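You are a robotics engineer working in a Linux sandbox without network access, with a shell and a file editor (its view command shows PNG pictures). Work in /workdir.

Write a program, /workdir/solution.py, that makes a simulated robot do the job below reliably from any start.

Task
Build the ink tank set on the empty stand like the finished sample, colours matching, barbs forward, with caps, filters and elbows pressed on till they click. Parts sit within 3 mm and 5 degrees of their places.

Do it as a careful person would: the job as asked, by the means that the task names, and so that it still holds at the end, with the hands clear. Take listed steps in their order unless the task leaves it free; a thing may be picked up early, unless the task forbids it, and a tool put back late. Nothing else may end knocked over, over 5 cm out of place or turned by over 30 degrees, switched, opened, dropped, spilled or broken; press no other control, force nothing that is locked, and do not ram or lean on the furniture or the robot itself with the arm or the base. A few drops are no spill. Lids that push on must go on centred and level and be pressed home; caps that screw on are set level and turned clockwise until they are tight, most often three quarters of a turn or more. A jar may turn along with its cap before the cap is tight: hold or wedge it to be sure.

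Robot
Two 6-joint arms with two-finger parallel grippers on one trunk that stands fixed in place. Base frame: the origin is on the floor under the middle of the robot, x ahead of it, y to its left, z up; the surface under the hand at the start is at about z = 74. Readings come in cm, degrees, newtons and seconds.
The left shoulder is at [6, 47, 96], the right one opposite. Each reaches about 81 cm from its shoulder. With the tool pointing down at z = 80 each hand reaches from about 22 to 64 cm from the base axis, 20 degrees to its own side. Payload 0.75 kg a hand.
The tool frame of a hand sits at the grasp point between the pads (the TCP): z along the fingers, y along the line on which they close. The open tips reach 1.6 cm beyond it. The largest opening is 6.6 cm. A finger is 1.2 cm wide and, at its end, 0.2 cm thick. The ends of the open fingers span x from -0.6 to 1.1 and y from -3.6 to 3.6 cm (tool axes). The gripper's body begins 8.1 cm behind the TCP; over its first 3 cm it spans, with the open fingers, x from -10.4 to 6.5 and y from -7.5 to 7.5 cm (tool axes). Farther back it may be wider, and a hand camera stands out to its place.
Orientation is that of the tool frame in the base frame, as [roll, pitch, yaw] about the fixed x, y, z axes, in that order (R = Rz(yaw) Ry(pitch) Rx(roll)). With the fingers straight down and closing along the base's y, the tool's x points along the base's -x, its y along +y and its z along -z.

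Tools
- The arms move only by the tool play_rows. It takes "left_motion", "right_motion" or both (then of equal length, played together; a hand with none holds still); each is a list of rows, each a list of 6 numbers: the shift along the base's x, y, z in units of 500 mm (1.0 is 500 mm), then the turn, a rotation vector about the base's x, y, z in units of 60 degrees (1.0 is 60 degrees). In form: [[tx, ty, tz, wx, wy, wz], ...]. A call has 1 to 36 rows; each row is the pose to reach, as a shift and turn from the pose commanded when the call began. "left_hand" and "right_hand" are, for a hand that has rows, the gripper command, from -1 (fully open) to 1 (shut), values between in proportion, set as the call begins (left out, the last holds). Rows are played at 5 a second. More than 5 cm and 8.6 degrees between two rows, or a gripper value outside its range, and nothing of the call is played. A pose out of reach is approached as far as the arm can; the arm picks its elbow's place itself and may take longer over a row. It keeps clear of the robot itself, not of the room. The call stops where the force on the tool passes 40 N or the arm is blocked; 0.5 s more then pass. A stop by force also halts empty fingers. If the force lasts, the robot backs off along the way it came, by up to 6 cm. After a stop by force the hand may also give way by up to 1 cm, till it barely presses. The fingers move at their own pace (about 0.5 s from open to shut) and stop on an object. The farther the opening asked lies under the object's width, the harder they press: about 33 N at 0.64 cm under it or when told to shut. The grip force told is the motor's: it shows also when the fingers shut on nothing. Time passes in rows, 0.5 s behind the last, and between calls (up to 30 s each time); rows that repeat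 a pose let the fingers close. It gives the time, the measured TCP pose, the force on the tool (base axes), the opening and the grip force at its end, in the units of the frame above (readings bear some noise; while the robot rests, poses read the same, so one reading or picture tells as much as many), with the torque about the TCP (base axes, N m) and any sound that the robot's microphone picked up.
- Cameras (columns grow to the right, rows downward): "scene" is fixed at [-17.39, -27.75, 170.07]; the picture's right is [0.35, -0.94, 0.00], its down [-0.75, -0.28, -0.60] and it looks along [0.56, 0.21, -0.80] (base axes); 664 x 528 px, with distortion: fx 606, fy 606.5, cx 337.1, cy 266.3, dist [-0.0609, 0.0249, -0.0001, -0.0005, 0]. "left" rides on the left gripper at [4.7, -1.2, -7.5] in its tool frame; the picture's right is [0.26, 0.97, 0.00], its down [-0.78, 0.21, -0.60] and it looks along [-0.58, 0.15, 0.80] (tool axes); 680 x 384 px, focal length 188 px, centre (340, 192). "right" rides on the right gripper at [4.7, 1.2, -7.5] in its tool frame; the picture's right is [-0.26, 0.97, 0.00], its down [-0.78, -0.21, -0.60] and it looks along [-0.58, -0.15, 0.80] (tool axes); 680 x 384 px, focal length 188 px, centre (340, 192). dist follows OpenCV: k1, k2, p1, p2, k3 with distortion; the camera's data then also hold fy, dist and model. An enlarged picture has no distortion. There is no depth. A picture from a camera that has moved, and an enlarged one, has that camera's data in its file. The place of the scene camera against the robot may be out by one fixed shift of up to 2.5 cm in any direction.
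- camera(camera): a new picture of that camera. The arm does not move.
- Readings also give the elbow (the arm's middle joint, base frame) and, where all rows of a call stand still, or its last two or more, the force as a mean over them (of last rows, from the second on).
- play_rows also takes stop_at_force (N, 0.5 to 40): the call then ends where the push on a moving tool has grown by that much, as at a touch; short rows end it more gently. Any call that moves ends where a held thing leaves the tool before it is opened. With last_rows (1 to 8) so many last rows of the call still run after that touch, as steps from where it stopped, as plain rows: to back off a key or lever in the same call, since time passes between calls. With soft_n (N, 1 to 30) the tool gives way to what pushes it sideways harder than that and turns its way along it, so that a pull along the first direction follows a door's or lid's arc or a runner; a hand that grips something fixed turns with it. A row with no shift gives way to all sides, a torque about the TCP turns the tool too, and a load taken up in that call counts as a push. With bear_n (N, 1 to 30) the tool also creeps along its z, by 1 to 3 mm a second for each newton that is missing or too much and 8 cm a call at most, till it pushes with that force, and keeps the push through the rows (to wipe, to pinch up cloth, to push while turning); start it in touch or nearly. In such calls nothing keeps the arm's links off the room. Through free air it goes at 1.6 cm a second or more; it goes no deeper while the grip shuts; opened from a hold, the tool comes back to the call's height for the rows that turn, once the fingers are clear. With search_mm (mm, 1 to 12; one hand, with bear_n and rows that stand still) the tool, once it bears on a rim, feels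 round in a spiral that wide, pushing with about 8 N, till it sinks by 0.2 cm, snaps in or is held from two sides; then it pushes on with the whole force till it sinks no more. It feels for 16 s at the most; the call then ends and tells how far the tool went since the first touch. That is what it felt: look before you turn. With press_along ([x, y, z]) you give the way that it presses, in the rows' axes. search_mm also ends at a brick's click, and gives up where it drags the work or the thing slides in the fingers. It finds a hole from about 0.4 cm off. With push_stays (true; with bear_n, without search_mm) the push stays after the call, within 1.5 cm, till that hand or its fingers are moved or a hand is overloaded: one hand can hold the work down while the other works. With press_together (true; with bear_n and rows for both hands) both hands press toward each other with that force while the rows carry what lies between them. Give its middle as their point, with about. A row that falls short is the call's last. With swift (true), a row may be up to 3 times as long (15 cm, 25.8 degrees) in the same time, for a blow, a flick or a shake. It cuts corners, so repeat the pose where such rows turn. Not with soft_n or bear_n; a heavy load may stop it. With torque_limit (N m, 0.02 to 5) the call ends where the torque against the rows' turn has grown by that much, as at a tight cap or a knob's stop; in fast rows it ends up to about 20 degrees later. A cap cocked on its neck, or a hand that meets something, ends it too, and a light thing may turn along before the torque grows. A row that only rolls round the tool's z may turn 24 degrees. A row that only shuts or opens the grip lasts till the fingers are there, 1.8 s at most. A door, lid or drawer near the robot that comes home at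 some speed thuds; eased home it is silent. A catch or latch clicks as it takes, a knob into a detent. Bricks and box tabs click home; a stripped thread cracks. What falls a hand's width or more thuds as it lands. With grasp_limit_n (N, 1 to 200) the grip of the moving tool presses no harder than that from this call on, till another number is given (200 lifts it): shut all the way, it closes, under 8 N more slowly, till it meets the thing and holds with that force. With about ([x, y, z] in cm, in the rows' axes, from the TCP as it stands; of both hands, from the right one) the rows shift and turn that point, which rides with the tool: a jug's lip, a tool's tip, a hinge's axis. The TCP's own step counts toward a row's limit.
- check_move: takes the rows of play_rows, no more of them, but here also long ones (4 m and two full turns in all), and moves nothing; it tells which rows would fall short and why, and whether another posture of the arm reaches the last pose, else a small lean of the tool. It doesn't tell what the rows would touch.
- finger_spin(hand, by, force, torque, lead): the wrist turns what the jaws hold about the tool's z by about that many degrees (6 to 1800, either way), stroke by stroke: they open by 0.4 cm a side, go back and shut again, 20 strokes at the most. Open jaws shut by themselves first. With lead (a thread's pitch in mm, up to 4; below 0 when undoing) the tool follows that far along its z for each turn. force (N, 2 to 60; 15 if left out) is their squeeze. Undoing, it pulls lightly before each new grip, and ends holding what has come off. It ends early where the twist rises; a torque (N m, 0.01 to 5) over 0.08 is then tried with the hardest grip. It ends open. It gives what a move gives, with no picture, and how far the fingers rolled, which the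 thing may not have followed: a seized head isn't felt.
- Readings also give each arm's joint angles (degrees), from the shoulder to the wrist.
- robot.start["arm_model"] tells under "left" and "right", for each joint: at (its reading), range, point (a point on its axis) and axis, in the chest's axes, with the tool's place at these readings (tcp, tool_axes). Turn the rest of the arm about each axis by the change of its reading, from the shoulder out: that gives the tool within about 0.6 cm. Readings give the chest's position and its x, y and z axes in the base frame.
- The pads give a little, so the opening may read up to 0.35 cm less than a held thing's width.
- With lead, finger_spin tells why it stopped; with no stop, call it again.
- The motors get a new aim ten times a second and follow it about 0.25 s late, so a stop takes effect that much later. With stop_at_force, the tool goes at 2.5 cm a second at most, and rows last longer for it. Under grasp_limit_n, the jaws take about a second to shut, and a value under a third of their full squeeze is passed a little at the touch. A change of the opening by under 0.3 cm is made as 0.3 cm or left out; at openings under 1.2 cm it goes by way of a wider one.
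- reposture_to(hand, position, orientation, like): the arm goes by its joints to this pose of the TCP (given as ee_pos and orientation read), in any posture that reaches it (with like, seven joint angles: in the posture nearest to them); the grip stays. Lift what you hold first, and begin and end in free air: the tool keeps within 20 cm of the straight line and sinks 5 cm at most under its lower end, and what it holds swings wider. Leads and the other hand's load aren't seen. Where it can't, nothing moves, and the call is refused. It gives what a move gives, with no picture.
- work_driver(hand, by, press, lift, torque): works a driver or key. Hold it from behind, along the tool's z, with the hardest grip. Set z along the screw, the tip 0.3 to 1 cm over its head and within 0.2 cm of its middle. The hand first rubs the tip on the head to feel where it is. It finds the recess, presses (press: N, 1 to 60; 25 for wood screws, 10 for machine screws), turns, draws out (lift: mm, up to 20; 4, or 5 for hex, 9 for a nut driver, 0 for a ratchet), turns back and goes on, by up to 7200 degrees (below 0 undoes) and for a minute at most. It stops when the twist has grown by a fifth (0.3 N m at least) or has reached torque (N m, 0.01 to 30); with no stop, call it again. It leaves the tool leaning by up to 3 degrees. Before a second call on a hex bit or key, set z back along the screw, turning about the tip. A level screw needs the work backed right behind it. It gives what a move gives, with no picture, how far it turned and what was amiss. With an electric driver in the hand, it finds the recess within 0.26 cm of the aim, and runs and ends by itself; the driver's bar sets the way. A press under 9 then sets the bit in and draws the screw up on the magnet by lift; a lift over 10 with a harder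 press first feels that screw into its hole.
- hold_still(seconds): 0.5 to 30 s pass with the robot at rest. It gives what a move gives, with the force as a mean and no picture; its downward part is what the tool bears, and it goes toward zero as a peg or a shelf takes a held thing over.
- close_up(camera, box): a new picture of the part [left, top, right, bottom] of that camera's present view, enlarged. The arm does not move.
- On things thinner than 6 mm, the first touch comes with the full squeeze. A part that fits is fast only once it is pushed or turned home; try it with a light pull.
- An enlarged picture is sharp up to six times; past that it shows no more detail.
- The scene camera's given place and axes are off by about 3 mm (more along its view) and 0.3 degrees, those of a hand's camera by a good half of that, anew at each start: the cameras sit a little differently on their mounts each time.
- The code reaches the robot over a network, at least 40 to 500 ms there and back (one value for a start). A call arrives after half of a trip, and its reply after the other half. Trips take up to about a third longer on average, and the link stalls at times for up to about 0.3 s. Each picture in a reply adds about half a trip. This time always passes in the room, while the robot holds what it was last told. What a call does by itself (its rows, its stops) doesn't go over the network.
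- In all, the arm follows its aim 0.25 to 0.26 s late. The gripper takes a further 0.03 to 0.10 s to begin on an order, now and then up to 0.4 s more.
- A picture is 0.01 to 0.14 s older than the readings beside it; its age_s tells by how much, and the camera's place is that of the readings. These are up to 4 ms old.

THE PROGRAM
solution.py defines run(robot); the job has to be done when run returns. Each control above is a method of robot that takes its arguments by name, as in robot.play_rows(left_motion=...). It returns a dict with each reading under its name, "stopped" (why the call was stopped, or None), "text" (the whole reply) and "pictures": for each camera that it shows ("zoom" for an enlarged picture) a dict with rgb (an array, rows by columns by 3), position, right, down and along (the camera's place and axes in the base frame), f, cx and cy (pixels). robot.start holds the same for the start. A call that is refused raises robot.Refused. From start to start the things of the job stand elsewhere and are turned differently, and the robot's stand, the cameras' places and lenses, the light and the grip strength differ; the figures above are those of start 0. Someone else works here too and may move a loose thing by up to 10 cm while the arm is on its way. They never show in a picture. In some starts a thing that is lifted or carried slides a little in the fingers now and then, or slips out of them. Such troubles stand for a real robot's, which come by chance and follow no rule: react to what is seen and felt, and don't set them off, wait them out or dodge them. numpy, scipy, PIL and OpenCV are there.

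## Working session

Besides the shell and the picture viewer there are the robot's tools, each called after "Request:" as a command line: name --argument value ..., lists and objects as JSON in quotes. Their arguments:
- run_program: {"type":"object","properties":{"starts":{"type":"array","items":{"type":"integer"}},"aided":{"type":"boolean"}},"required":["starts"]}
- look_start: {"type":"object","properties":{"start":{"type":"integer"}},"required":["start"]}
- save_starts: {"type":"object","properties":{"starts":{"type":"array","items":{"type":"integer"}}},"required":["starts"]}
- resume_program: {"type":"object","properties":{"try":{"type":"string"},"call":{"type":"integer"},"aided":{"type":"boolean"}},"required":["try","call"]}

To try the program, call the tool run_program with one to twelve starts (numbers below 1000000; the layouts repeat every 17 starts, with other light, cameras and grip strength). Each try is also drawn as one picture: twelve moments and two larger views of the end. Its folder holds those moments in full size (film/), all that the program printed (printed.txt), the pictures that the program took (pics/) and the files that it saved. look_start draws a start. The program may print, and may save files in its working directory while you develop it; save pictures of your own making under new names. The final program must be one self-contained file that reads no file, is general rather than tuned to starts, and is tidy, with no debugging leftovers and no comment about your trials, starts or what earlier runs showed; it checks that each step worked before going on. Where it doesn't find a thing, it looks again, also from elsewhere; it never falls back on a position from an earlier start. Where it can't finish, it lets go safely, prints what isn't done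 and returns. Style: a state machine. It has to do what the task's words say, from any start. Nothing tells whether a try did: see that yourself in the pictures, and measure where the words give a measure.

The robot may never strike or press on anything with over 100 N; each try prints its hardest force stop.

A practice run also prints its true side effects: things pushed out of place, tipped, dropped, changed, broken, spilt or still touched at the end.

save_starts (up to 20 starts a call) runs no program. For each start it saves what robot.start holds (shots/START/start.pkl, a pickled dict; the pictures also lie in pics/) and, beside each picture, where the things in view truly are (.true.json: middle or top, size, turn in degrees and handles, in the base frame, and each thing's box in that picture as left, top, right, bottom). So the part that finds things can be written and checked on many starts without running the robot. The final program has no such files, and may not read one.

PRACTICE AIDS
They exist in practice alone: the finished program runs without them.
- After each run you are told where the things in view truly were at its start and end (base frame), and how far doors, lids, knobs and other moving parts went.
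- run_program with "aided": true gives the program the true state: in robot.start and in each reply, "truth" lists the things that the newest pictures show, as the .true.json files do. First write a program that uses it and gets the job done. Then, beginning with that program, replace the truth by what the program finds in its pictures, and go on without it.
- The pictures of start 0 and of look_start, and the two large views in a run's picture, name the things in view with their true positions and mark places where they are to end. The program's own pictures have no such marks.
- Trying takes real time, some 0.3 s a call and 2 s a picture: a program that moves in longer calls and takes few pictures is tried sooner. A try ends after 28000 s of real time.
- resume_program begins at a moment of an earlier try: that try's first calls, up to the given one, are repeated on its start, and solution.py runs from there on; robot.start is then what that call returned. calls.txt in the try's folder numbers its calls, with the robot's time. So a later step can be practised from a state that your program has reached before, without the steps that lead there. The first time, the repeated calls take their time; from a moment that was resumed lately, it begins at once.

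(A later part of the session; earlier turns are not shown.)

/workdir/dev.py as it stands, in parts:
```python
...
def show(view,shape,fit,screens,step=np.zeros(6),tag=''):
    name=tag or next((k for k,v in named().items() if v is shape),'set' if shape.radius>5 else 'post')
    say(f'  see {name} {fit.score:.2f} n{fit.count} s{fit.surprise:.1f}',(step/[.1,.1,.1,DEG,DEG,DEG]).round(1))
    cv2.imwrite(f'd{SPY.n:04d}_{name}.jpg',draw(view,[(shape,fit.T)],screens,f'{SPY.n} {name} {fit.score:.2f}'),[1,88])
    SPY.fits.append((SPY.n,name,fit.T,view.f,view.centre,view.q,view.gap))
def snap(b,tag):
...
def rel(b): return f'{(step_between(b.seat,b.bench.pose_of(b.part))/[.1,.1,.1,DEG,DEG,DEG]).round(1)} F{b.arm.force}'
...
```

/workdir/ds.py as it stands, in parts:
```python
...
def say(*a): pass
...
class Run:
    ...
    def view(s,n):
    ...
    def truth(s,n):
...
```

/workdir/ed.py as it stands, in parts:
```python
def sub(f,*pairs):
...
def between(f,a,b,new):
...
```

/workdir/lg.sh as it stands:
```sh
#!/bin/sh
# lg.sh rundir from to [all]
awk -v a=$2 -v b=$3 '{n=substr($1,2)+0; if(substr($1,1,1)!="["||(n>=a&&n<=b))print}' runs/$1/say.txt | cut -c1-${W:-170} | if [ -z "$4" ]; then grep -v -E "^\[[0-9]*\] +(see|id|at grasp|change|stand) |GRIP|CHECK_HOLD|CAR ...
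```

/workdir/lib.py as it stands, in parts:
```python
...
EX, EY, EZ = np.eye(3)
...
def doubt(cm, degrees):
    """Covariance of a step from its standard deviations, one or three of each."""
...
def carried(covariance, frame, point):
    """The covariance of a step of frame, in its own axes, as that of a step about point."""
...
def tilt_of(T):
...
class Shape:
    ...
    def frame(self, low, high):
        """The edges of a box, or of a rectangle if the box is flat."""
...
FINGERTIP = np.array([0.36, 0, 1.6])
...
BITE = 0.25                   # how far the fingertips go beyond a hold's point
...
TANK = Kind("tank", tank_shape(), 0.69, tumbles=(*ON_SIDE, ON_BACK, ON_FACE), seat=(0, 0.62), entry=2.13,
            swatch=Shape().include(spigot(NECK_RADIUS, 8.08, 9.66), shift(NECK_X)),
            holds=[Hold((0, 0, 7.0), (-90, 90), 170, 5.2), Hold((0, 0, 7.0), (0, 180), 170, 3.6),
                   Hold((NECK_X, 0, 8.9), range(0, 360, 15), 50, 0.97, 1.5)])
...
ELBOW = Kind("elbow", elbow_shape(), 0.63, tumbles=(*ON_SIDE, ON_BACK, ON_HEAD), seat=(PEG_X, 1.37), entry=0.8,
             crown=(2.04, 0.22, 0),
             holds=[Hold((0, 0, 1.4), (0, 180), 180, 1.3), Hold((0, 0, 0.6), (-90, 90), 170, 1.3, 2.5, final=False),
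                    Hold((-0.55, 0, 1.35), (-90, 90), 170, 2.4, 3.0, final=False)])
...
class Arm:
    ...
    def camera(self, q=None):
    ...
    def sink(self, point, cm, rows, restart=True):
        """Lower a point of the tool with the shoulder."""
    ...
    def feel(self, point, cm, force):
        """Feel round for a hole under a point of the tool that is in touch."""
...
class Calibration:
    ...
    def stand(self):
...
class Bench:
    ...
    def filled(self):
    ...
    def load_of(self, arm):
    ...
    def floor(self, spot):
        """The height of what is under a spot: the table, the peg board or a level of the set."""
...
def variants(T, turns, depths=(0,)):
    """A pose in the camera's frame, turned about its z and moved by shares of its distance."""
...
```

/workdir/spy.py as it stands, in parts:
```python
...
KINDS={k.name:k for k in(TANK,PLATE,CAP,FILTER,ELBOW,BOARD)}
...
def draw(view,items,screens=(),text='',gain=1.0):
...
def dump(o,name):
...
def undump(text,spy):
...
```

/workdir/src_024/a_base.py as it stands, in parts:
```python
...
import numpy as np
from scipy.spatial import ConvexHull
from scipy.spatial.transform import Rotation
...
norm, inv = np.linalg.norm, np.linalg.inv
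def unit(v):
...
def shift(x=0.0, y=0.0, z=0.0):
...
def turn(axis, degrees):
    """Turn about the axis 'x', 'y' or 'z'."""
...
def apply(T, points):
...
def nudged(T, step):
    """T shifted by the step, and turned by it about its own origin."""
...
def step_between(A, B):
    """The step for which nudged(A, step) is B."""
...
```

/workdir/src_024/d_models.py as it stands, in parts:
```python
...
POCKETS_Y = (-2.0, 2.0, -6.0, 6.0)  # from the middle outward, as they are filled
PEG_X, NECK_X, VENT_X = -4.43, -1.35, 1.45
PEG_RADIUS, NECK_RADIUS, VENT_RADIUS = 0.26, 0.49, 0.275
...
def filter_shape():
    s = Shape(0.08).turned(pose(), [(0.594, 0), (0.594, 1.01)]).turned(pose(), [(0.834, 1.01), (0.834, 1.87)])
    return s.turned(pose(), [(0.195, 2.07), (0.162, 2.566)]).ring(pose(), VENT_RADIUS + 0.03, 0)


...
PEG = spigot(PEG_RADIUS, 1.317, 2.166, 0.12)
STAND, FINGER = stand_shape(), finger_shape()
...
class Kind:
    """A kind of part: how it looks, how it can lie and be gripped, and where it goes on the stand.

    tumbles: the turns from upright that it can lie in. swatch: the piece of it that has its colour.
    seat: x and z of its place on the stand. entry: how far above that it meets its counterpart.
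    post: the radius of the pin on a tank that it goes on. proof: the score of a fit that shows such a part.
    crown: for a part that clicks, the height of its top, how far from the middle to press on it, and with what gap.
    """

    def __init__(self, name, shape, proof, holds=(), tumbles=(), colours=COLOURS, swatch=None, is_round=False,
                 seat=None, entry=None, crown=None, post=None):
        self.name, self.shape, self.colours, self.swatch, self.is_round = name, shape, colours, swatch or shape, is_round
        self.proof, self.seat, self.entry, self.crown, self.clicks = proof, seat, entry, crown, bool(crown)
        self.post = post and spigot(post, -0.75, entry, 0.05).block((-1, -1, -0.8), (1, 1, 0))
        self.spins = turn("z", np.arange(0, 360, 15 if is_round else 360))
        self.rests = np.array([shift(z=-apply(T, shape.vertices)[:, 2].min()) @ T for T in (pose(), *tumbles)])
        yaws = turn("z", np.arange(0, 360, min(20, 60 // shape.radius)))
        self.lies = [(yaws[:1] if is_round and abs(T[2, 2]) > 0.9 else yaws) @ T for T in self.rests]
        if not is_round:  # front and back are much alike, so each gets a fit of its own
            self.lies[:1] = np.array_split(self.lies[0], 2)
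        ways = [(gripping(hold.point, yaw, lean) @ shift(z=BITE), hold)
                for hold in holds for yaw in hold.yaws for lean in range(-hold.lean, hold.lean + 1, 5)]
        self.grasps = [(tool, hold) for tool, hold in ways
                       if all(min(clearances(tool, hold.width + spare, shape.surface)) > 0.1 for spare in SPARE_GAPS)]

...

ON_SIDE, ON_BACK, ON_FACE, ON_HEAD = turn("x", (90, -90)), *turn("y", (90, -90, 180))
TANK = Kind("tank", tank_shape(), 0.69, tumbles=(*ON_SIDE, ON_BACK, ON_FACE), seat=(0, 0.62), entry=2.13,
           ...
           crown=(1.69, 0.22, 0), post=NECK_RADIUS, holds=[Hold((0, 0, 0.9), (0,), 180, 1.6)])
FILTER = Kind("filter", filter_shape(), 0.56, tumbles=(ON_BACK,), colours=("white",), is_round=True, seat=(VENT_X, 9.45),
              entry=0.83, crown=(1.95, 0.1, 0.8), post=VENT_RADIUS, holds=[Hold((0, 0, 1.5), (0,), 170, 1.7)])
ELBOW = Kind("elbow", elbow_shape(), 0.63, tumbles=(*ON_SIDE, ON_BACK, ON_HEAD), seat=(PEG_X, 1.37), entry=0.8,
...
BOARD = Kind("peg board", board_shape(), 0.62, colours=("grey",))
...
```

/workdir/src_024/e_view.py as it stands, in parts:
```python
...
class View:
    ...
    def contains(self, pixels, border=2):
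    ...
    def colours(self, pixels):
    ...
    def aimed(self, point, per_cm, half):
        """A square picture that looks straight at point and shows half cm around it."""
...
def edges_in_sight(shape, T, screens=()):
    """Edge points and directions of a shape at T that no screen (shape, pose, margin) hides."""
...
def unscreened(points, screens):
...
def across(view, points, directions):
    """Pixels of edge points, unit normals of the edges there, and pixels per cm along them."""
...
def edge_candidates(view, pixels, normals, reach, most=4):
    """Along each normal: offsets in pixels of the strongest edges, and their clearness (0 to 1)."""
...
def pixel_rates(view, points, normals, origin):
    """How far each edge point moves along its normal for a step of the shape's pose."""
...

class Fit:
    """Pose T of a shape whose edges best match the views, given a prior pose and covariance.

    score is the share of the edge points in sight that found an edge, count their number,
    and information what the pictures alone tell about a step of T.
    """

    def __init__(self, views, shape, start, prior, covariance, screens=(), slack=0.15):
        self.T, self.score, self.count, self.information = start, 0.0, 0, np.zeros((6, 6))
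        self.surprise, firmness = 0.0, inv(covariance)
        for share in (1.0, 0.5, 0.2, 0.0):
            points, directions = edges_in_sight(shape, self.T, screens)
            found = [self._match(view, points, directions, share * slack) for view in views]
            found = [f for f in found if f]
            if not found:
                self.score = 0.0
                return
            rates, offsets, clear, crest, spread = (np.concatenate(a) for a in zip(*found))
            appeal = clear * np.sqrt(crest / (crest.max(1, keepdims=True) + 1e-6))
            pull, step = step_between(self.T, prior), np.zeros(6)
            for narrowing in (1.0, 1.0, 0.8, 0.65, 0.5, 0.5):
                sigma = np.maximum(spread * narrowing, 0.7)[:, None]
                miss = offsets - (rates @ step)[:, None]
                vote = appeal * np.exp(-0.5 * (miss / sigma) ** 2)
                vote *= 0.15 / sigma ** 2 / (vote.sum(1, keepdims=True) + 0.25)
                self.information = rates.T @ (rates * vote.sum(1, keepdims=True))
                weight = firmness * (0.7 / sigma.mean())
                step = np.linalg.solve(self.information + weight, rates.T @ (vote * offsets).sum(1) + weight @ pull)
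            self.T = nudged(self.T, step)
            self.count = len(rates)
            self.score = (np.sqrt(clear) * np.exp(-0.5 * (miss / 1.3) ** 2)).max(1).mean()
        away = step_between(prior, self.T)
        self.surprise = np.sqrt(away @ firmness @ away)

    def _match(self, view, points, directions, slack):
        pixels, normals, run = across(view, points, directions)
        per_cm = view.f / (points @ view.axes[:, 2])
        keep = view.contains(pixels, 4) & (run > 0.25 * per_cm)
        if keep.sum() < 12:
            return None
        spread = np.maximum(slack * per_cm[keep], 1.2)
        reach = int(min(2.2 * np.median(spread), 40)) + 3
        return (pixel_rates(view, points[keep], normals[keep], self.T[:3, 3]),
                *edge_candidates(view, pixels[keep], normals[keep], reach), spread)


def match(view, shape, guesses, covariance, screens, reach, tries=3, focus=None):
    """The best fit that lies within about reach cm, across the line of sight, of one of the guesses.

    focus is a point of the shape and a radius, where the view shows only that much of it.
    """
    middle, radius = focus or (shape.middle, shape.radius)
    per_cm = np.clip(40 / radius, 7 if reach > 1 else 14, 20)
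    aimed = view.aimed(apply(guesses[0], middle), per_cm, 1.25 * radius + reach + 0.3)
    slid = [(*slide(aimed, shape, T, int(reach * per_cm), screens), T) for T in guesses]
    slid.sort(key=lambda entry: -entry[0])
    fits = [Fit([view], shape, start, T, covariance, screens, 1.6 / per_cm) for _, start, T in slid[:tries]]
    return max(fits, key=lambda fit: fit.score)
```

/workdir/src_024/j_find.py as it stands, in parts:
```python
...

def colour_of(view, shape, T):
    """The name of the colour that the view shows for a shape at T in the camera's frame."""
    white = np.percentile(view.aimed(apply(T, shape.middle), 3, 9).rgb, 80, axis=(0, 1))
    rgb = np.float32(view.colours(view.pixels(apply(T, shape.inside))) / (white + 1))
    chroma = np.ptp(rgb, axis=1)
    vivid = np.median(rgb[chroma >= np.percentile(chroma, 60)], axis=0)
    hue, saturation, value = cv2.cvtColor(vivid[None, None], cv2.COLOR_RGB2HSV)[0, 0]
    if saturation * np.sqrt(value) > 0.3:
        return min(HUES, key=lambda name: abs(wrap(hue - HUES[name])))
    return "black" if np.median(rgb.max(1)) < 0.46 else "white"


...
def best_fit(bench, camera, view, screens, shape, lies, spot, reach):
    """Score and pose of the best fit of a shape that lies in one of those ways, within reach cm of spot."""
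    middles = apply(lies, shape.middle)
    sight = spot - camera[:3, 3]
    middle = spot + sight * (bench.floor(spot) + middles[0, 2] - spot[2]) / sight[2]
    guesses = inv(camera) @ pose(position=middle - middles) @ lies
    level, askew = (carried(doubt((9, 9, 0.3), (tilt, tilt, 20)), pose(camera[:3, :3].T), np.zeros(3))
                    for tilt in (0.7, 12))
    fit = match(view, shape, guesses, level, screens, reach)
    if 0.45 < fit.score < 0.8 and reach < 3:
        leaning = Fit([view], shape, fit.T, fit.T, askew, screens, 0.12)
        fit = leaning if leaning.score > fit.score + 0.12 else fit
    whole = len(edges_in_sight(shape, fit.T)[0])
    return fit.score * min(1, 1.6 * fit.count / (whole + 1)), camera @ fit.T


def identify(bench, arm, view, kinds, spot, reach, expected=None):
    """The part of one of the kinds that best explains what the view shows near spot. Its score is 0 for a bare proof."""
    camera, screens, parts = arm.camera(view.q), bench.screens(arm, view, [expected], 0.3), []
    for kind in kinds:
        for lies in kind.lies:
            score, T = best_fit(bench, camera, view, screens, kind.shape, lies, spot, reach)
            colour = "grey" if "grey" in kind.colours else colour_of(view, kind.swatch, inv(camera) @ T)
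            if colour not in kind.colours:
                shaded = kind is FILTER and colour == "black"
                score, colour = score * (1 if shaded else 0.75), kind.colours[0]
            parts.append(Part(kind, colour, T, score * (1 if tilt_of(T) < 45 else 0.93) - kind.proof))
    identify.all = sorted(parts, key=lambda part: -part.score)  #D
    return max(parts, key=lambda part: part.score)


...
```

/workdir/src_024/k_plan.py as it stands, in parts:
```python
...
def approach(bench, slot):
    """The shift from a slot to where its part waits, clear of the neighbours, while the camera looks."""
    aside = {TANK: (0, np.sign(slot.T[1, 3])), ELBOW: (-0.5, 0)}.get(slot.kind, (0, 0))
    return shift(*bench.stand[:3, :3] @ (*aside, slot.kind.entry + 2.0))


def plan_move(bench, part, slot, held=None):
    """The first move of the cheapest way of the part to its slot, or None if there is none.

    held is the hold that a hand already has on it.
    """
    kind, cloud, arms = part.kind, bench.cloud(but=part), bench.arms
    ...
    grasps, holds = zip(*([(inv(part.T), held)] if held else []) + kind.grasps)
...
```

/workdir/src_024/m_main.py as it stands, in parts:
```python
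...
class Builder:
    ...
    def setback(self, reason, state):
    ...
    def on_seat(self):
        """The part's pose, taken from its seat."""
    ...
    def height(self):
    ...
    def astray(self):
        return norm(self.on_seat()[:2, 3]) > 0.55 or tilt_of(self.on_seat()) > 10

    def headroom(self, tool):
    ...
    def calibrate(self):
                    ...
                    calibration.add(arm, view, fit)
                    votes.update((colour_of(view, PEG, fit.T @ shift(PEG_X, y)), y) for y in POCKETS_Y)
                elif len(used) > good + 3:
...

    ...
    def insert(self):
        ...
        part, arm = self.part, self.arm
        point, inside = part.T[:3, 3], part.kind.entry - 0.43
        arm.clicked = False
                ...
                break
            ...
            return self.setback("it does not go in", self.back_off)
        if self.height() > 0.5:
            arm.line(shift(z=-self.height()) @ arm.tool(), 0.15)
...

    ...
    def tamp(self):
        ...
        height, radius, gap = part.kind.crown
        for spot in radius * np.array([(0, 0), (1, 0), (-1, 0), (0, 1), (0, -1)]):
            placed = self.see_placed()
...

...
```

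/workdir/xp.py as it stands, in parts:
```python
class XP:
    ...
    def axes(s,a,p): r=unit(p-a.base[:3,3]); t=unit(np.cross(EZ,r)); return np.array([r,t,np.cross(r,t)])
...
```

View /tmp/m.png

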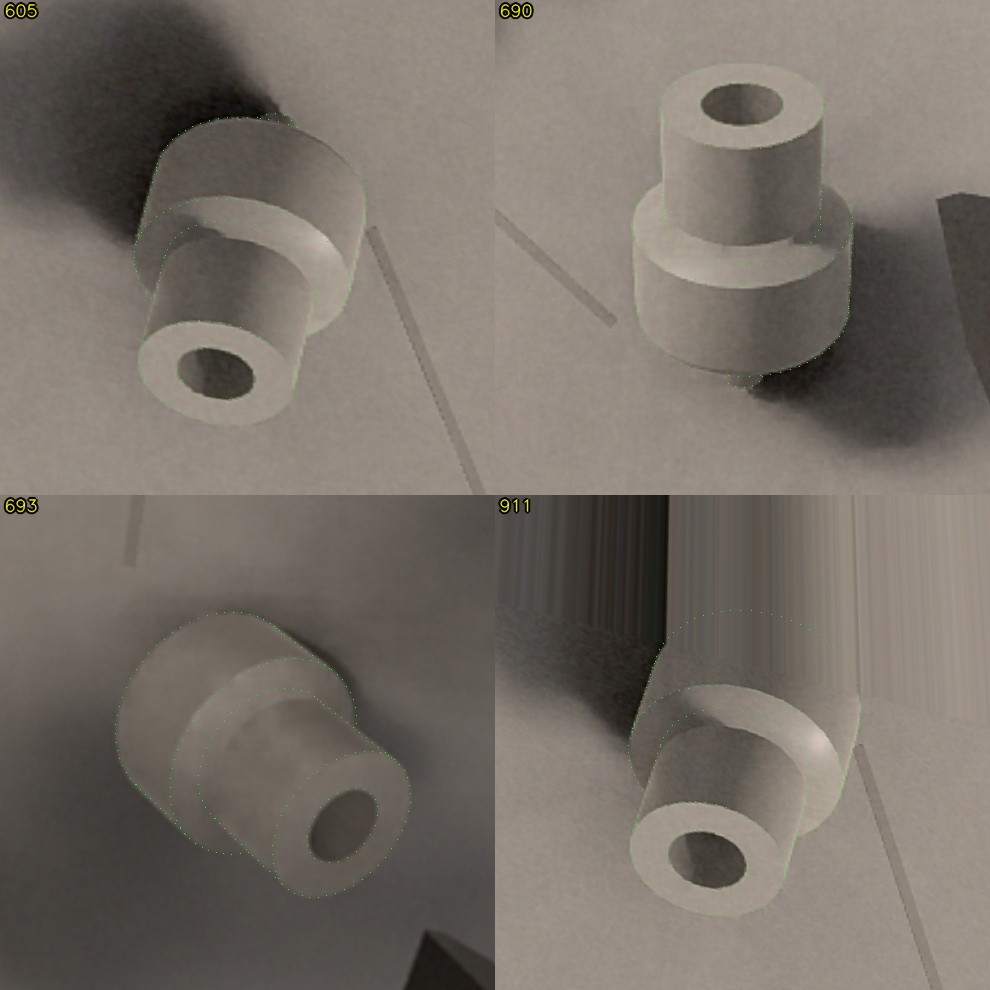

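```bash
cd /workdir && python3 - <<'EOF'
from ed import *
sub('src/d_models.py',"[(0.594, 0), (0.594, 1.01)]","[(0.594, 0), (0.594, 0.87)]",
'''tumbles=(ON_BACK,), colours=("white",), is_round=True, seat=(VENT_X, 9.45),
              entry=0.83, crown=(1.95, 0.1, 0.8), post=VENT_RADIUS, holds''','''tumbles=(ON_BACK, ON_TIP), colours=("white",), is_round=True,
              seat=(VENT_X, 9.45), entry=0.83, crown=(1.95, 0.1, 0.8), post=VENT_RADIUS,
              holds''',
'ON_FACE, ON_HEAD = turn("x", (90, -90)), *turn("y", (90, -90, 180))','ON_FACE, ON_HEAD, ON_TIP = turn("x", (90, -90)), *turn("y", (90, -90, 180, 134))',
"swatch: the piece of it that has its colour.","swatch: the piece of it that best shows its colour.",
"        self.name, self.shape, self.colours, self.swatch, self.is_round = name, shape, colours, swatch or shape, is_round\n",
"        self.name, self.shape, self.colours, self.is_round = name, shape, colours, is_round\n        self.swatches = [swatch or shape, shape]\n")
between('src/e_view.py',"class Fit:","def match(",'''class Fit:
    """Pose T of a shape whose edges best match a view, given a prior pose and covariance.

    count is the number of edge points in sight, score the share of them that found an edge, length how many
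    cm of line they draw in the picture, and information what the picture alone tells about a step of T.
    """

    def __init__(self, view, shape, start, prior, covariance, screens, slack):
        self.T, self.information, firmness = start, np.zeros((6, 6)), inv(covariance)
        self.score = self.count = self.length = 0
        for share in (1.0, 0.5, 0.2, 0.0):
            points, directions = edges_in_sight(shape, self.T, screens)
            pixels, normals, run = across(view, points, directions)
            per_cm = view.f / (points @ view.axes[:, 2])
            keep = view.contains(pixels, 4) & (run > 0.25 * per_cm)
            if keep.sum() < 12:
                return
            points, pixels, normals = points[keep], pixels[keep], normals[keep]
            spread = np.maximum(share * slack * per_cm[keep], 1.2)
            rates = pixel_rates(view, points, normals, self.T[:3, 3])
            offsets, clear, crest = edge_candidates(view, pixels, normals, int(min(2.2 * np.median(spread), 40)) + 3)
            appeal = clear * np.sqrt(crest / (crest.max(1, keepdims=True) + 1e-6))
            pull, step = step_between(self.T, prior), np.zeros(6)
            for narrowing in (1.0, 1.0, 0.8, 0.65, 0.5, 0.5):
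                sigma = np.maximum(spread * narrowing, 0.7)[:, None]
                miss = offsets - (rates @ step)[:, None]
                vote = appeal * np.exp(-0.5 * (miss / sigma) ** 2)
                vote *= 0.15 / sigma ** 2 / (vote.sum(1, keepdims=True) + 0.25)
                self.information = rates.T @ (rates * vote.sum(1, keepdims=True))
                weight = firmness * (0.7 / sigma.mean())
                step = np.linalg.solve(self.information + weight, rates.T @ (vote * offsets).sum(1) + weight @ pull)
            self.T = nudged(self.T, step)
        self.count = len(points)
        self.score = (np.sqrt(clear) * np.exp(-0.5 * (miss / 1.3) ** 2)).max(1).mean()
        sphere = unit(points) * norm(points.mean(0)) / shape.spacing
        self.length = shape.spacing * (3 / KDTree(sphere).query_ball_point(sphere, 1.5, return_length=True).clip(3)).sum()


''')
sub('src/e_view.py',"Fit([view], shape","Fit(view, shape")
sub('src/a_base.py',"import ConvexHull","import ConvexHull, KDTree")
sub('src/j_find.py',"Fit([view], shape","Fit(view, shape",
'''def colour_of(view, shape, T):
    """The name of the colour that the view shows for a shape at T in the camera's frame."""
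    white = np.percentile(view.aimed(apply(T, shape.middle), 3, 9).rgb, 80, axis=(0, 1))
    rgb = np.float32(view.colours(view.pixels(apply(T, shape.inside))) / (white + 1))
''','''def colour_of(view, shapes, T, screens):
    """The name of the colour of the first of the shapes, at T in the camera's frame, that is in sight."""
    for shape in shapes:
        points = apply(T, shape.inside)
        points = points[unscreened(points, screens) & view.contains(view.pixels(points))]
        if len(points) > len(shape.inside) / 3:
            break
    else:
        return None
    white = np.percentile(view.aimed(points.mean(0), 3, 9).rgb, 80, axis=(0, 1))
    rgb = np.float32(view.colours(view.pixels(points)) / (white + 1))
''',
"colour_of(view, kind.swatch, inv(camera) @ T)","colour_of(view, kind.swatches, inv(camera) @ T, screens)",
"    return fit.score * min(1, 1.6 * fit.count / (whole + 1)), camera @ fit.T","    best_fit.last = fit  #D\n    return fit.score * min(1, 1.6 * fit.count / (whole + 1)), camera @ fit.T")
sub('src/m_main.py',"votes.update((colour_of(view, PEG, fit.T @ shift(PEG_X, y)), y) for y in POCKETS_Y)",
"screens = bench.screens(arm, view, [STAND])\n                    votes.update((colour_of(view, [PEG], fit.T @ shift(PEG_X, y), screens), y) for y in POCKETS_Y)")
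sub('dev.py'," s{fit.surprise:.1f}"," L{fit.length:.0f}")
EOF
./mklib.sh; cat > cand.py <<'EOF'
"""candidates of every id picture, with truth"""
from ds import *
import sys
out=[]
for name in sys.argv[2:]:
    R=Run(name)
    for n,tag,Tc,*_ in R.fits:
        if not tag.startswith('id '): continue
        kn=tag[3:tag.rindex(' ')]; old=float(tag.split()[-1]); K=KINDS[kn]
        try: b,arm,v=R.view(n)
        except Exception as e: print(name,n,e); continue
        bench=b.bench; cam=arm.camera(v.q); spot=apply(cam@Tc,K.shape.middle)
        near=[t for t in R.truth(n) if norm(np.array(t['centre'])[:2]-spot[:2])<(2 if K in SMALL else 4) and any(k.name in t['name'].replace('tank cover','') for k in (SMALL if K in SMALL else [K]))]
        if K is BOARD or (not near and old<-0.07): continue
        bench.parts=[p for p in bench.parts if p.slot or norm(apply(p.T,p.shape.middle)[:2]-spot[:2])>2.5 or p.kind is BOARD]
        if not any(p.kind is BOARD for p in bench.parts): bench.parts+=[p for p in undump([l for l in R.states if l[1]=='choose'][0][2],None).bench.parts if p.kind is BOARD]
        screens=bench.screens(arm,v,[],0.3); C=[]
        for kind in (SMALL if K in SMALL else [K]):
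            for lies in kind.lies:
                sc,T=best_fit(bench,cam,v,screens,kind.shape,lies,spot,2); f=best_fit.last
                C.append(dict(kind=kind.name,score=sc,raw=f.score,T=T,length=f.length,count=f.count,colour=colour_of(v,kind.swatches,inv(cam)@T,screens),floor=bench.floor(spot)))
        out.append((name,n,b.next,near[0] if near else None,C))
    pickle.dump(out,open(sys.argv[1],'wb')); print(name,len(out),flush=True)
EOF
export OMP_NUM_THREADS=1 OPENBLAS_NUM_THREADS=1
nohup python3 cand.py c1.pkl 024_start57 024_start52 024_start42 024_start39 024_start41 023_start38 023_start34 > c1.log 2>&1 &
nohup python3 cand.py c2.pkl 024_start48 024_start50 024_start43 024_start45 024_start46 024_start49 023_start44 023_start47 023_start37 > c2.log 2>&1 &
sleep 5; W=200 ./lg.sh 024_start50 378 396 all | cut -c1-200; python3 q.py 024_start50 384 390 | cut -c1-220;  W=200 ./lg.sh 024_start48 640 765 | cut -c1-170
```

```text
[378]   see set 0.77 n1313 s0.5 [-0.4  0.  -1.5  0.  -0.1  0.1]
[379]   see plate 0.87 n303 s1.7 [-0.1 -1.  -1.3  0.1  0.9  0.1]
[379]   PLACED grey plate [-0.26 -0.96 -1.26  0.14  0.85  0.09]
[379] CHOOSE grey plate t=880 cpu=475
[379] LOCATE red cap t=880 cpu=475
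[379]   plan red cap 3.2 42 | r1.6 [ 25. -44.] h120 l30 c0.4 > [45. -4.] h0 l30 c0.3
[381]   id [-21.5 -41.4   0.8] red cap 0.18 t0; red cap -0.06 t180;
[381]   change [-6.6   3.34 -3.1   0.12 -0.11 -0.  ]
[381] GRIP red cap t=888 cpu=476
[383]   see cap 0.77 n170 s0.5 [-0.4  0.  -0.5  0.2  0.   0. ]
[387]    TEXT stopped in row 1 (right hand): the force on the tool passed its limit at 40 N (the readings are from after the stop); the commanded pose is now the measured one
[387] SETBACK red cap stopped in row 1 (right hand): the force on the tool passed its limit at 40 N (the readings are from after the stop); the commanded pose is now the measured one
[387] RECOVER red cap t=897 cpu=476
[389] CHOOSE red cap t=900 cpu=476
[389] LOCATE red cap t=900 cpu=476
[389]   plan red cap 3.9 74 | r1.6 [ 25. -43.] h135 l35 c1.0 > [45. -4.] h0 l35 c0.4
[391]   id [-21.7 -41.6   0.7] red cap 0.15 t0; red elbow -0.09 t180;
[391]   change [-1.49 -1.83 -0.03 -0.14 -0.09 -0.  ]
[391] GRIP red cap t=902 cpu=477
[393]   see cap 0.77 n168 s0.3 [-0.4  0.1 -0.1  0.1  0.1 -0. ]
[395]   gap 1.36 1.6 [ 1.31 -0.79  0.38  0.17 -0.42 -0.41]
[396] CHECK_HOLD red cap t=910 cpu=477
384 r 5 [ 0.71 -0.13 -1.66 -0.02 -0.66  0.13] [24.68, -43.74, 76.65] [-12.6, 19.5, 0.0, 142.6, 30.6, 45.4, -160.0] F [-1.9, 0.8, 3.4] [0.09, 0.08, 0.02] 2.99 []
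385 r 4 [-0.79  0.2  -0.08  0.26  0.94  0.12] [24.66, -43.72, 76.53] [-12.6, 19.8, 0.0, 142.7, 31.0, 45.1, -160.8] F [1.5, -0.3, 1.4] [-0.05, -0.05, 0.0] 2.99 []
386 r 4 [-0.29  0.07  0.08  0.14  0.63  0.6 ] [24.15, -43.57, 76.48] [-12.5, 20.1, 0.0, 142.9, 30.6, 45.6, -160.7] F [1.8, 0.2, 0.0] [0.04, -0.01, -0.02] 2.99 []
387 r 1 [ 0.45 -0.09  0.1  -0.09 -0.83 -0.08] [24.16, -43.57, 76.55] [-12.6, 19.9, 0.0, 143.0, 30.7, 45.8, -160.7] F [0.2, 0.0, 7.2] [-0.11, -0.06, 0.03] 1.36 ['stopped in row 1 (right hand): the force on the tool passed
388 r 1 [0. 0. 0. 0. 0. 0.] [24.16, -43.57, 76.55] [-12.6, 19.9, 0.0, 143.0, 30.7, 45.8, -160.7] F [0.0, -0.2, 0.7] [0.09, 0.09, 0.04] 1.87 []
389 r 5 [-0.34  0.06  1.66 -0.07  0.25  0.37] [23.91, -43.54, 77.93] [-12.5, 16.6, 0.0, 143.5, 29.0, 48.5, -158.4] F [1.6, -0.9, -4.2] [-0.07, -0.14, -0.09] 1.87 []
390 r 6 [ 1.   -0.42  1.77  3.45  2.58 14.43] [24.54, -43.85, 79.89] [-9.7, 17.3, 0.0, 136.5, 21.1, 60.1, -161.4] F [-3.3, 1.0, 1.0] [-0.06, -0.14, -0.07] 2.96 []
[642]   settle 2.9 1.3 1.0 0.7
[642]   over [-0.8 -0.5  7.3  0.2 -0.1  0. ] F[-1.  -1.4 -2.2]
[643]   sunk [-0.7 -0.2  6.   0.1 -0.   0.3] F[-2.6 -4.5  1.6]
[644]   sunk [-0.8 -0.6  4.6  0.1  0.   0.3] F[1.7 1.5 2.2]
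[645]   sunk [-0.8 -0.5  1.6 -0.2  0.   0.5] F[-4.5 -5.4  5.1]
[646]   pushed 12 [ 0.  -0.1 -0.2  0.1 -0.1 -0. ] [ 7.1 10.3 10.4]
[647]   pushed 19 [ 0.1 -0.2 -0.2  0.8  0.2 -0.3] [ 7.   9.8 13.7]
[648]   pushed 26 [ 0.3 -0.1 -0.3  1.1  0.2 -0.3] [ 8.7 10.9 17.8]
[650]   sits [-1.1 -0.   2.2  1.  -0.2 -0.3] F[ 1.7  2.5 -1.1]
[652] TAMP red elbow t=1150 cpu=369
[654]   PLACED red elbow [-1.06 -0.49  0.62 -0.06 -0.38 -0.78]
[659]   settle 2.6 0.9 0.4
[660]   on top [-0.6  1.  21.2] [-5.5 -6.1  5.5]
[662]   pushed 15 [-1.9 -0.2 -1.1 -0.2  0.3 -0.1] [ 2.9  5.3 13.4]
[663]   pushed 22 [-1.8 -0.7 -1.1  0.3  0.5 -0.2] [ 5.6  7.5 16.8]
[664]   pushed 29 [-1.6 -1.2 -1.2  0.5  0.7 -0.4] [ 7.4  9.8 23.5]
[665]   pushed 36 [-1.7 -1.5 -1.4  0.7  0.8 -0.8] [ 6.9  8.3 28.9]
[670]   PLACED red elbow [-0.3   0.05  1.6  -0.27  0.53  4.  ]
[678]   settle 0.8 0.9 1.1 0.9 1.4 0.1
[679]   on top [ 3.2 -0.8 22.7] [0.7 0.5 1.2]
[681]   pushed 15 [-0.1 -2.5 -3.7  0.1  0.5 -0.5] [ 0.1 -0.8 12.6]
[682]   pushed 22 [-1.  -2.5 -3.7  0.4  0.6 -0.5] [ 7.4  9.2 16.2]
[683]   pushed 29 [-0.9 -2.6 -3.7  0.6  0.7 -0.7] [ 4.2  6.1 22.4]
[684]   pushed 36 [-0.9 -2.8 -3.8  0.7  0.7 -0.9] [ 3.9  0.5 28. ]
[689]   PLACED red elbow [-0.34  0.14  1.45 -0.12  0.57  2.13]
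[696]   settle 1.2 1.0 1.8 1.2 0.3
[697]   on top [-1.5  0.5 20.4] [1.5 3.8 5.6]
[699]   pushed 15 [-2.4 -0.1 -1.  -0.   0.5 -0.1] [-2.4 -3.  15.8]
[700]   pushed 22 [-2.6 -0.7 -1.5  0.3  0.5  0. ] [ 3.   4.8 20.7]
[701]   pushed 29 [-2.5 -0.9 -1.6  0.4  0.6 -0.2] [ 3.5  4.9 27.1]
[702]   pushed 36 [-2.5 -1.3 -1.6  0.4  0.7 -0.4] [ 2.3  1.9 30.7]
[707]   PLACED red elbow [-0.15 -0.14  1.14 -0.25  0.61  3.29]
[715]   settle 0.5 1.1 1.2 1.3 1.7 0.8
[716]   on top [ 0.4  2.8 21. ] [-2.4 -4.1  4.5]
[718]   pushed 15 [-2.5  0.9 -1.2  0.   0.1 -0.1] [ 2.2  3.  14. ]
[719]   pushed 22 [-2.4  0.4 -1.3  0.6  0.5 -0.3] [ 2.1  2.9 18.3]
[720]   pushed 29 [-2.4  0.2 -1.3  0.7  0.5 -0.2] [ 6.  9. 25.]
[721]   pushed 36 [-2.4 -0.1 -1.3  0.7  0.6 -0.5] [ 5.   5.2 28.5]
[726]   PLACED red elbow [-0.28 -0.38  1.22 -0.14  0.68  7.84]
[730]   settle 0.4 0.4
[731]   on top [-0.6 -2.7 20.8] [0.7 0.9 2.9]
[733]   pushed 15 [-1.5 -1.8 -1.7 -0.1  0.3 -0.4] [ 0.1 -0.4 12.1]
[734]   pushed 22 [-1.3 -2.  -1.8  0.3  0.4 -0.7] [ 3.5  4.7 19.2]
[735]   pushed 29 [-1.3 -2.1 -1.8  0.3  0.4 -0.8] [ 3.5  4.9 24.1]
[736]   pushed 36 [-1.3 -2.3 -1.8  0.6  0.6 -0.9] [ 3.1  1.4 28.6]
[739] SETBACK red elbow it does not click
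[739] LOCATE red elbow t=1277 cpu=377
[739]   plan red elbow 2.7 2 | l1.3 [46.  1.] h1 l16 c0.1 > [46.  1.] h1 l15 c0.1
[746]   gap 1.18 1.3 [-1.1   0.33  0.09  0.11 -0.26 -0.28]
[748]   plan red elbow 2.9 2 | l1.3 [46.  1.] h11 l15 c0.0 > [46.  1.] h1 l16 c0.4
[758]   settle 1.0 0.7 0.6
[758]   over [ 1.4 -0.7 12.7 -0.6 -0.2 -0.4] F[ 3.3 -3.5  0. ]
[759]   sunk [-0.2  0.3  4.5 -0.1  0.2 -0.3] F[-3.9  5.4  1.4]
[760]   sunk [-0.3  0.6  2.8 -0.   0.3 -0.2] F[-2.4  3.9  2.1]
[761]   pushed 12 [ 0.2 -0.2 -1.3 -0.2 -0.  -0.1] [ 4.2 -3.7 11.4]
[762]   pushed 19 [ 0.1 -0.2 -1.5 -0.5  0.1  0.2] [ 6.  -6.8 15.3]
[763]    TEXT heard: snap
[763]   pushed 26 [ 0.1 -0.3 -2.4 -0.9  0.4  0.2] [ 2.8 -1.9 16. ]
```

```bash
cd /workdir; cat c1.log c2.log; for s in 41 42 50 52; do awk '/TAMP/{f=1;r=0;printf "%s %s %s: ",FILENAME,$3,$4} f&&/on top/{r++} f&&/pushed/{p=$3} f&&/INSPECT/{print "rounds",r,"force",p;f=0}' runs/024_start$s/say.txt; done; W=200 ./lg.sh 024_start39 146 156 all | cut -c1-200;  grep -E "id .*red tank" runs/024_start39/say.txt | cut -c1-120; W=220 ./lg.sh 024_start39 277 350 | grep -E "plan|SETBACK|down|held"
```

```text
024_start57 59
024_start52 147
024_start48 64
024_start50 129
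runs/024_start41/say.txt white filter: rounds 2 force 15
runs/024_start41/say.txt blue elbow: rounds 1 force 15
runs/024_start42/say.txt red elbow: rounds 1 force 15
runs/024_start42/say.txt yellow elbow: rounds 1 force 15
runs/024_start50/say.txt red elbow: rounds 1 force 15
runs/024_start52/say.txt white filter: rounds 2 force 22
[146]   id [-16.8  27.2   4.7] red tank 0.23 t0; black tank -0.04 t0;
[146]   change [-0.53 -0.86 -0.1  -0.12 -0.21 -0.39]
[146] GRIP red tank t=343 cpu=236
[148]   see tank 0.94 n345 s1.5 [ 0.1  0.2 -0.1  0.  -0.  -0. ]
[150]   gap 0.91 0.97 [-0.34 -0.15 -0.55  0.13 -0.2   0.07]
[151] CHECK_HOLD red tank t=352 cpu=236
[152]   see held 0.94 n289 s0.2 [-0.1  0.1  0.1 -0.1  0.2 -0. ]
[152] CARRY red tank t=352 cpu=236
[152]   plan red tank 3.1 2 | l1.0 [44. 30.] h-99 l40 c0.0 > [60.  1.] h-60 l40 c0.6
[153]    TEXT heard: thud | stopped in row 7 (left hand): the held thing left the tool; the commanded pose is now the measured one
[153] SETBACK red tank stopped in row 7 (left hand): the held thing left the tool; the commanded pose is now the measured one
[153] RECOVER red tank t=356 cpu=237
[155] CHECK_HOLD red tank t=358 cpu=237
[155] SETBACK red tank the hand is empty
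[155] CHOOSE red tank t=358 cpu=237
[155] SEARCH red tank t=358 cpu=237
[41]   id [-16.7  27.3   4.7] red tank 0.21 t0; black tank -0.19 t0;
[146]   id [-16.8  27.2   4.7] red tank 0.23 t0; black tank -0.04 t0;
[180]   id [-10.9  32.    1.5] red tank 0.07 t90; red tank -0.03 t89;
[281]   id [-11.1  32.2   1.6] red tank 0.14 t90; black tank -0.16 t90;
[422]   id [-10.9  32.1   1.7] red tank 0.09 t90; red tank -0.16 t90;
[442]   id [-20.   34.2   4.8] red tank 0.24 t1; black tank -0.04 t1;
[277] SETBACK red tank there is no way to grip it
[277] SETBACK red tank there is no way to grip it
[277] SETBACK red tank there is no way to grip it
[277] SETBACK red tank it cannot be gripped
[287]   plan blue tank 6.5 19 | l5.2 [52. 30.] h136 l0 c0.0 > [41. 25.] h-30 l0 c0.0 | l3.6 [41. 25.] h60 l45 c0.7 > [60.  5.] h-0 l45 c0.8
[298]   plan blue tank 6.5 4 | l5.2 [53. 30.] h137 l1 c0.0 > [41. 25.] h-30 l0 c0.0 | l3.6 [41. 25.] h60 l45 c0.7 > [60.  5.] h-0 l45 c0.8
[303]   down [-0.92  3.53 -0.87  0.65  0.17 -0.56] [-3.6  3.5 12. ]
[307]   plan blue tank 4.0 2 | l3.6 [40. 25.] h59 l45 c0.7 > [60.  5.] h-0 l45 c0.8
[315]   plan blue tank 3.4 2 | l3.6 [40. 25.] h60 l45 c0.0 > [60.  5.] h-0 l45 c0.9
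[336]   plan yellow tank 8.0 4 | l3.6 [53. 21.] h19 l30 c0.3 > [47. -7.] h-60 l30 c0.4 | r1.0 [47. -7.] h-15 l35 c1.2 > [60. -3.] h45 l35 c1.2
[346]   plan yellow tank 7.7 4 | l3.6 [53. 21.] h20 l30 c0.0 > [47. -7.] h-60 l30 c0.3 | r1.0 [47. -7.] h-15 l35 c1.2 > [60. -3.] h45 l35 c1.2
[348] SETBACK yellow tank it has moved in the fingers
[349]   plan yellow tank 7.7 4 | l3.6 [47. -7.] h-60 l29 c0.0 > [47. -7.] h-60 l30 c0.4 | r1.0 [47. -7.] h-15 l35 c1.2 > [60. -3.] h45 l35 c1.2
```

```bash
cd /workdir && W=200 ./lg.sh 024_start39 420 475 all | grep -E "plan|SETBACK|down|held|over|sunk|set|gap|sits|PLACED"; python3 q.py 024_start39 448 452 | cut -c1-200; W=200 ./lg.sh 024_start39 345 350 all | grep held;  W=200 ./lg.sh 024_start39 492 500 all | grep -E "held|plan"; W=200 ./lg.sh 024_start43 258 290 | cut -c1-170;  W=200 ./lg.sh 024_start52 222 250 | cut -c1-170
```

```text
[420]   PLACED black tank [-0.73  0.34 -1.02  0.31  0.63  0.03]
[420]   plan red tank 9.0 15 | l5.2 [47. 31.] h-124 l35 c0.4 > [41. 37.] h60 l55 c1.0 | l1.0 [41. 37.] h120 l40 c1.3 > [60.  1.] h-30 l40 c1.3
[428]   gap 5.14 5.2 [ 1.49  0.66  0.09  0.15 -0.35 -0.18]
[430]   see held 0.89 n355 s0.4 [-0.1 -0.2 -0.2  0.4 -0.1  0.5]
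[430]   plan red tank 8.6 4 | l5.2 [47. 31.] h-124 l34 c0.0 > [41. 37.] h60 l55 c1.0 | l1.0 [41. 37.] h120 l40 c1.3 > [60.  1.] h-30 l40 c1.3
[432]   see held 0.89 n353 s1.6 [-2.7 -0.   1.8 -0.2 -0.1  0. ]
[436]   down [-3.23 -1.33 -0.56 -1.47  0.96  0.82] [-0.9  1.  15.3]
[440]   plan red tank 5.1 2 | l1.0 [40. 37.] h121 l40 c1.3 > [60.  1.] h-30 l40 c1.3
[446]   gap 0.91 0.97 [-1.11  0.69 -0.86  0.28 -0.02  0.14]
[448]   see held 0.93 n327 s0.4 [-0.3 -0.2  0.1  0.5  0.1 -0.1]
[448]   plan red tank 3.1 2 | l1.0 [40. 37.] h121 l41 c0.0 > [60.  1.] h-30 l40 c0.6
[450]   see held 0.93 n291 s1.5 [-1.5  1.3 -1.1 -3.1 -2.3 -3. ]
[451]   see set 0.66 n759 s1.1 [ 0.3 -0.2 -0.4 -0.5 -0.7 -0.3]
[453]   see held 0.91 n281 s1.7 [ 0.1 -0.2 -0.5  0.1 -0.2 -0. ]
[454]   see set 0.78 n685 s0.8 [-0.1  0.5 -1.  -0.4 -0.4  0.2]
[458]   settle 0.8 1.0 0.5
[458]   over [ 2.5 -2.1 32.8 -0.6 -0.9 -0.2] F[ 0.6  0.4 -1.7]
[459]   sunk [-0.7  0.5 16.7 -0.  -0.1 -0.3] F[-1.   1.  -0.3]
[463]   see held 0.97 n146 s0.4 [-0.5 -0.5  0.4  0.4 -0.7 -0.4]
[463]   sits [-1.1 -0.1  1.4 -0.9 -0.5 -0.1] F[-3.2  2.7 -2.2]
[466]   see set 0.80 n1024 s0.4 [-0.4  0.  -0.8 -0.2 -0.2  0.1]
[467]   PLACED red tank [-0.81  0.27 -0.35  0.12  0.36  0.11]
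[467]   plan grey plate 7.9 6 | l2.2 [45.  6.] h8 l45 c0.7 > [60.  3.] h-0 l45 c4.6
[475]   gap 2.09 2.24 [-0.26  1.49 -1.09  0.14  0.01  0.32]
448 pic
449 l 34 [  17.18  -35.11    1.57   -4.54   -1.89 -151.83] [59.03, 1.34, 87.07] [42.5, 58.9, 0.0, 36.9, -8.2, 49.7, 19.8] F [-9.0, 8.2, -1.3] [0.07, -0.06, -0.04] 0.91 []
450 pic
451 pic
452 l 5 [ 0.23  0.82  3.03 -2.71 -2.97 -4.22] [58.93, 1.91, 87.82] [41.2, 54.4, 0.0, 45.0, -3.6, 43.3, 13.0] F [9.2, -8.7, -2.7] [0.13, 0.08, 0.03] 0.9 []
[346]   see held 0.84 n360 s0.2 [ 0.   0.1  0.2  0.   0.1 -0.2]
[348]   see held 0.82 n355 s2.6 [ 2.4  0.1  4.5 -0.3 -0.1  0.1]
[349]   see held 0.83 n354 s0.0 [-0. -0.  0.  0.  0.  0.]
[495]   see held 0.89 n286 s0.2 [-0.4  0.2 -0.   0.1 -0.2 -0.1]
[495]   plan grey plate 9.0 7 | l2.2 [44.  9.] h30 l45 c0.0 > [60.  3.] h-0 l45 c6.5
[497]   see held 0.90 n347 s2.2 [ 3.3 -0.2  3.5 -0.3 -0.2 -0.1]
[498]   see held 0.90 n347 s0.1 [ 0.   0.1 -0.   0.   0.   0. ]
[498]   plan grey plate 5.0 2 | l2.2 [61.  2.] h-0 l44 c0.0 > [60.  3.] h-1 l45 c2.5
[500]   see held 0.90 n347 s0.1 [ 0.  -0.1 -0.1 -0.2  0.1 -0.1]
[267]   settle 2.4 2.4 1.4 1.9 2.4 1.1 1.7
[267]   over [-1.  -0.3 23.9 -0.4 -0.4  0.3] F[-0.9  2.  -3.3]
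[268]   sunk [-0.7 -1.8 24.1 -0.6 -0.4  0.2] F[0.3 0.1 0.3]
[269]   sunk [-0.6 -1.4 20.7 -0.5 -0.3  0.2] F[ 1.8 -0.4  3. ]
[270]   sunk [-0.5 -1.3 20.6 -0.5 -0.2  0.5] F[-5.5  5.7  4.2]
[272]    TEXT the left tool went since the first touch: [0.11, 0.13, -0.17]
[272]   felt [-1.   0.3 18.7 -0.3  0.8  0.2] F[-1.7  3.1  8.8]
[272] SETBACK yellow tank it does not go in
[272] BACK_OFF yellow tank t=715 cpu=393
[275]   plan yellow tank 5.8 15 | l1.0 [51. -4.] h-76 l32 c0.0 > [31.  5.] h-166 l25 c0.2 | r5.2 [31.  5.] h0 l30 c0.3 > [51. -2.] h91 l30 c0.3
[281]   down [ 1.83  4.18 -0.7   0.4   0.07  0.21] [-1.   2.6 13.5]
[285] LOCATE yellow tank t=737 cpu=394
[285]   plan yellow tank 3.1 6 | r5.2 [31.  5.] h0 l30 c0.3 > [51. -2.] h91 l30 c0.3
[230]   settle 1.4 1.2 0.2
[230]   over [ 0.6 -0.5 24.7  0.1 -0.6 -0.3] F[ 5.2 -4.1 -1.3]
[231]   sunk [-1.3  0.2 21.   0.2 -0.1 -0.3] F[-6.4  4.8  0.4]
[232]   sunk [-0.8 -0.1 20.6  0.1 -0.1 -0.2] F[-6.1  5.4  3.6]
[234]    TEXT the left tool went since the first touch: [-0.34, 0.44, -2.04] | stopped in row 1 (left hand): it sank and bears again, or is held from two sides; the comma
[234]   felt [-4.   4.8  0.3  0.4  0.  -0. ] F[ 1.9 -1.1 -0.7]
[234] SETBACK black tank it does not go in
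[234] BACK_OFF black tank t=482 cpu=231
[237]   plan black tank 6.8 40 | l1.0 [56.  9.] h-60 l14 c0.0 > [36.  9.] h-60 l10 c0.0 | l1.0 [36.  9.] h0 l20 c0.9 > [56.  9.] h-0 l20 c0.9
[242]   down [-4.83  0.44 -0.52  0.34  0.35 -0.51] [-1.1  2.2  8.4]
[246] LOCATE black tank t=500 cpu=234
[246]   plan black tank 4.3 24 | l1.0 [35.  9.] h-0 l20 c0.9 > [56.  9.] h-0 l20 c0.9
```

```bash
cd /workdir && python3 - <<'EOF'
from ed import *
f='src/m_main.py'
sub(f,'''        return norm(self.on_seat()[:2, 3]) > 0.55 or tilt_of(self.on_seat()) > 10
''','''        return norm(self.on_seat()[:2, 3]) > max(0.55, 0.2 * self.part.shape.radius) or tilt_of(self.on_seat()) > 10

    def sinks_under(self, level):
        """Lower the part until it is under that height over its seat. False if it is held up before."""
        point, before = self.part.T[:3, 3], np.inf
        if self.height() > level:
            self.arm.sink(point, self.height() - level + 0.25, 5)
            say("  sunk", rel(self))  #D
        while level < self.height() < before - 0.12:
            before = self.height()
            self.arm.sink(point, 0.45, 3, restart=False)
            say("  sunk", rel(self))  #D
        return self.height() <= level
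''',"[(0, 0), (1, 0), (-1, 0), (0, 1), (0, -1)]","[(0, 0), (1, 0), (-0.5, 0.85), (-0.5, -0.85)]")
between(f,"        point, inside = part.T[:3, 3], part.kind.entry - 0.43","        if self.height() > 0.5:",'''        arm.clicked, inside = False, part.kind.entry - 0.43
        entered = self.sinks_under(inside)
        if not entered:
            snap(self, "rim")  #D
            inside = max(inside, self.height() - 0.35)
            arm.feel(part.T[:3, 3], 0.25 + 0.1 * self.misses, 2)
            say("  felt", rel(self))  #D
            entered = self.sinks_under(inside)
        if (not entered or self.astray()) and not arm.clicked:
            return self.setback("it does not go in", self.back_off)
''')
between('src/k_plan.py',"    aside = {TANK:","\n\ndef plan_move",'''    aside = (-0.5 * (slot.kind is ELBOW), 0)
    if slot.kind is TANK:
        sides = [np.sign(y) for y in ((slot.T - other.T)[1, 3] for other in bench.filled()) if abs(y) < 5]
        aside = (-6.2 * (len(sides) > 1), sum(sides))
    return shift(*bench.stand[:3, :3] @ (*aside, slot.kind.entry + 2.0))
''')
EOF
cat > t33.py <<'EOF'
from ds import *
import time
def wide(bench,part,view,arm):
    expected, screens = inv(arm.mount) @ part.T, bench.screens(arm, view, [part])
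    grip = inv(arm.mount) @ shift(*FINGERTIP - 2 * BITE * EZ)
    out=[]
    for a in np.arange(-42,43,6):
        T=grip@turn('y',a)@inv(grip)@expected
        f=match(view,part.shape,variants(T,[0],(-0.04,0,0.04,0.08)),carried(doubt(0.5,6),grip,expected[:3,3]),screens,1,1)
        out.append((a,f))
    return out,screens
ims=[]
for name,n in (('024_start42',501),('023_start37',189),('023_start37',301),('023_start38',168),('023_start40',862),('023_start47',170)):
    R=Run(name); b,arm,v=R.view(n); p=b.bench.load_of(arm)
    t0=time.time(); o,scr=wide(b.bench,p,v,arm); print(name,n,p.kind.name,round(time.time()-t0,1),*[f'{a}:{f.score:.2f}/{f.length:.0f}' for a,f in o])
    f=max((f for a,f in o),key=lambda f:(f.score-.35)*f.length); ims.append(draw(v,[(p.shape,f.T)],scr,f'{n} {f.score:.2f}'))
cv2.imwrite('/tmp/m.png',np.vstack([np.hstack(ims[k:k+2]) for k in (0,2,4)]))
EOF
./mklib.sh; OMP_NUM_THREADS=1 python3 t33.py; cat c1.log c2.log
```

```text
024_start42 501 tank 2.1 -42:0.40/6 -36:0.48/11 -30:0.59/14 -24:0.58/14 -18:0.46/20 -12:0.40/26 -6:0.47/28 0:0.48/29 6:0.48/26 12:0.43/25 18:0.56/23 24:0.64/23 30:0.68/21 36:0.66/21 42:0.47/19
023_start37 189 tank 2.0 -42:0.39/6 -36:0.33/11 -30:0.36/11 -24:0.58/13 -18:0.70/20 -12:0.97/19 -6:0.97/19 0:0.97/19 6:0.97/19 12:0.96/19 18:0.96/19 24:0.34/26 30:0.36/27 36:0.31/27 42:0.36/24
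023_start37 301 tank 2.0 -42:0.00/0 -36:0.57/12 -30:0.57/13 -24:0.48/12 -18:0.48/10 -12:0.75/15 -6:0.89/14 0:0.89/15 6:0.76/15 12:0.63/17 18:0.62/17 24:0.44/17 30:0.40/15 36:0.39/24 42:0.38/18
023_start38 168 tank 2.1 -42:0.58/8 -36:0.58/15 -30:0.69/16 -24:0.64/21 -18:0.70/20 -12:0.95/20 -6:0.95/20 0:0.96/20 6:0.96/20 12:0.96/20 18:0.60/24 24:0.39/26 30:0.37/28 36:0.32/26 42:0.30/26
023_start40 862 tank 2.1 -42:0.56/10 -36:0.59/12 -30:0.50/12 -24:0.56/15 -18:0.50/17 -12:0.68/17 -6:0.84/17 0:0.76/17 6:0.84/17 12:0.70/17 18:0.54/14 24:0.47/17 30:0.50/16 36:0.45/19 42:0.41/18
023_start47 170 tank 2.1 -42:0.46/13 -36:0.43/13 -30:0.53/14 -24:0.47/20 -18:0.38/17 -12:0.43/18 -6:0.88/21 0:0.88/21 6:0.88/21 12:0.53/23 18:0.47/26 24:0.49/22 30:0.45/22 36:0.46/21 42:0.44/20
024_start57 59
024_start52 147
024_start48 64
024_start50 129
024_start43 190
```

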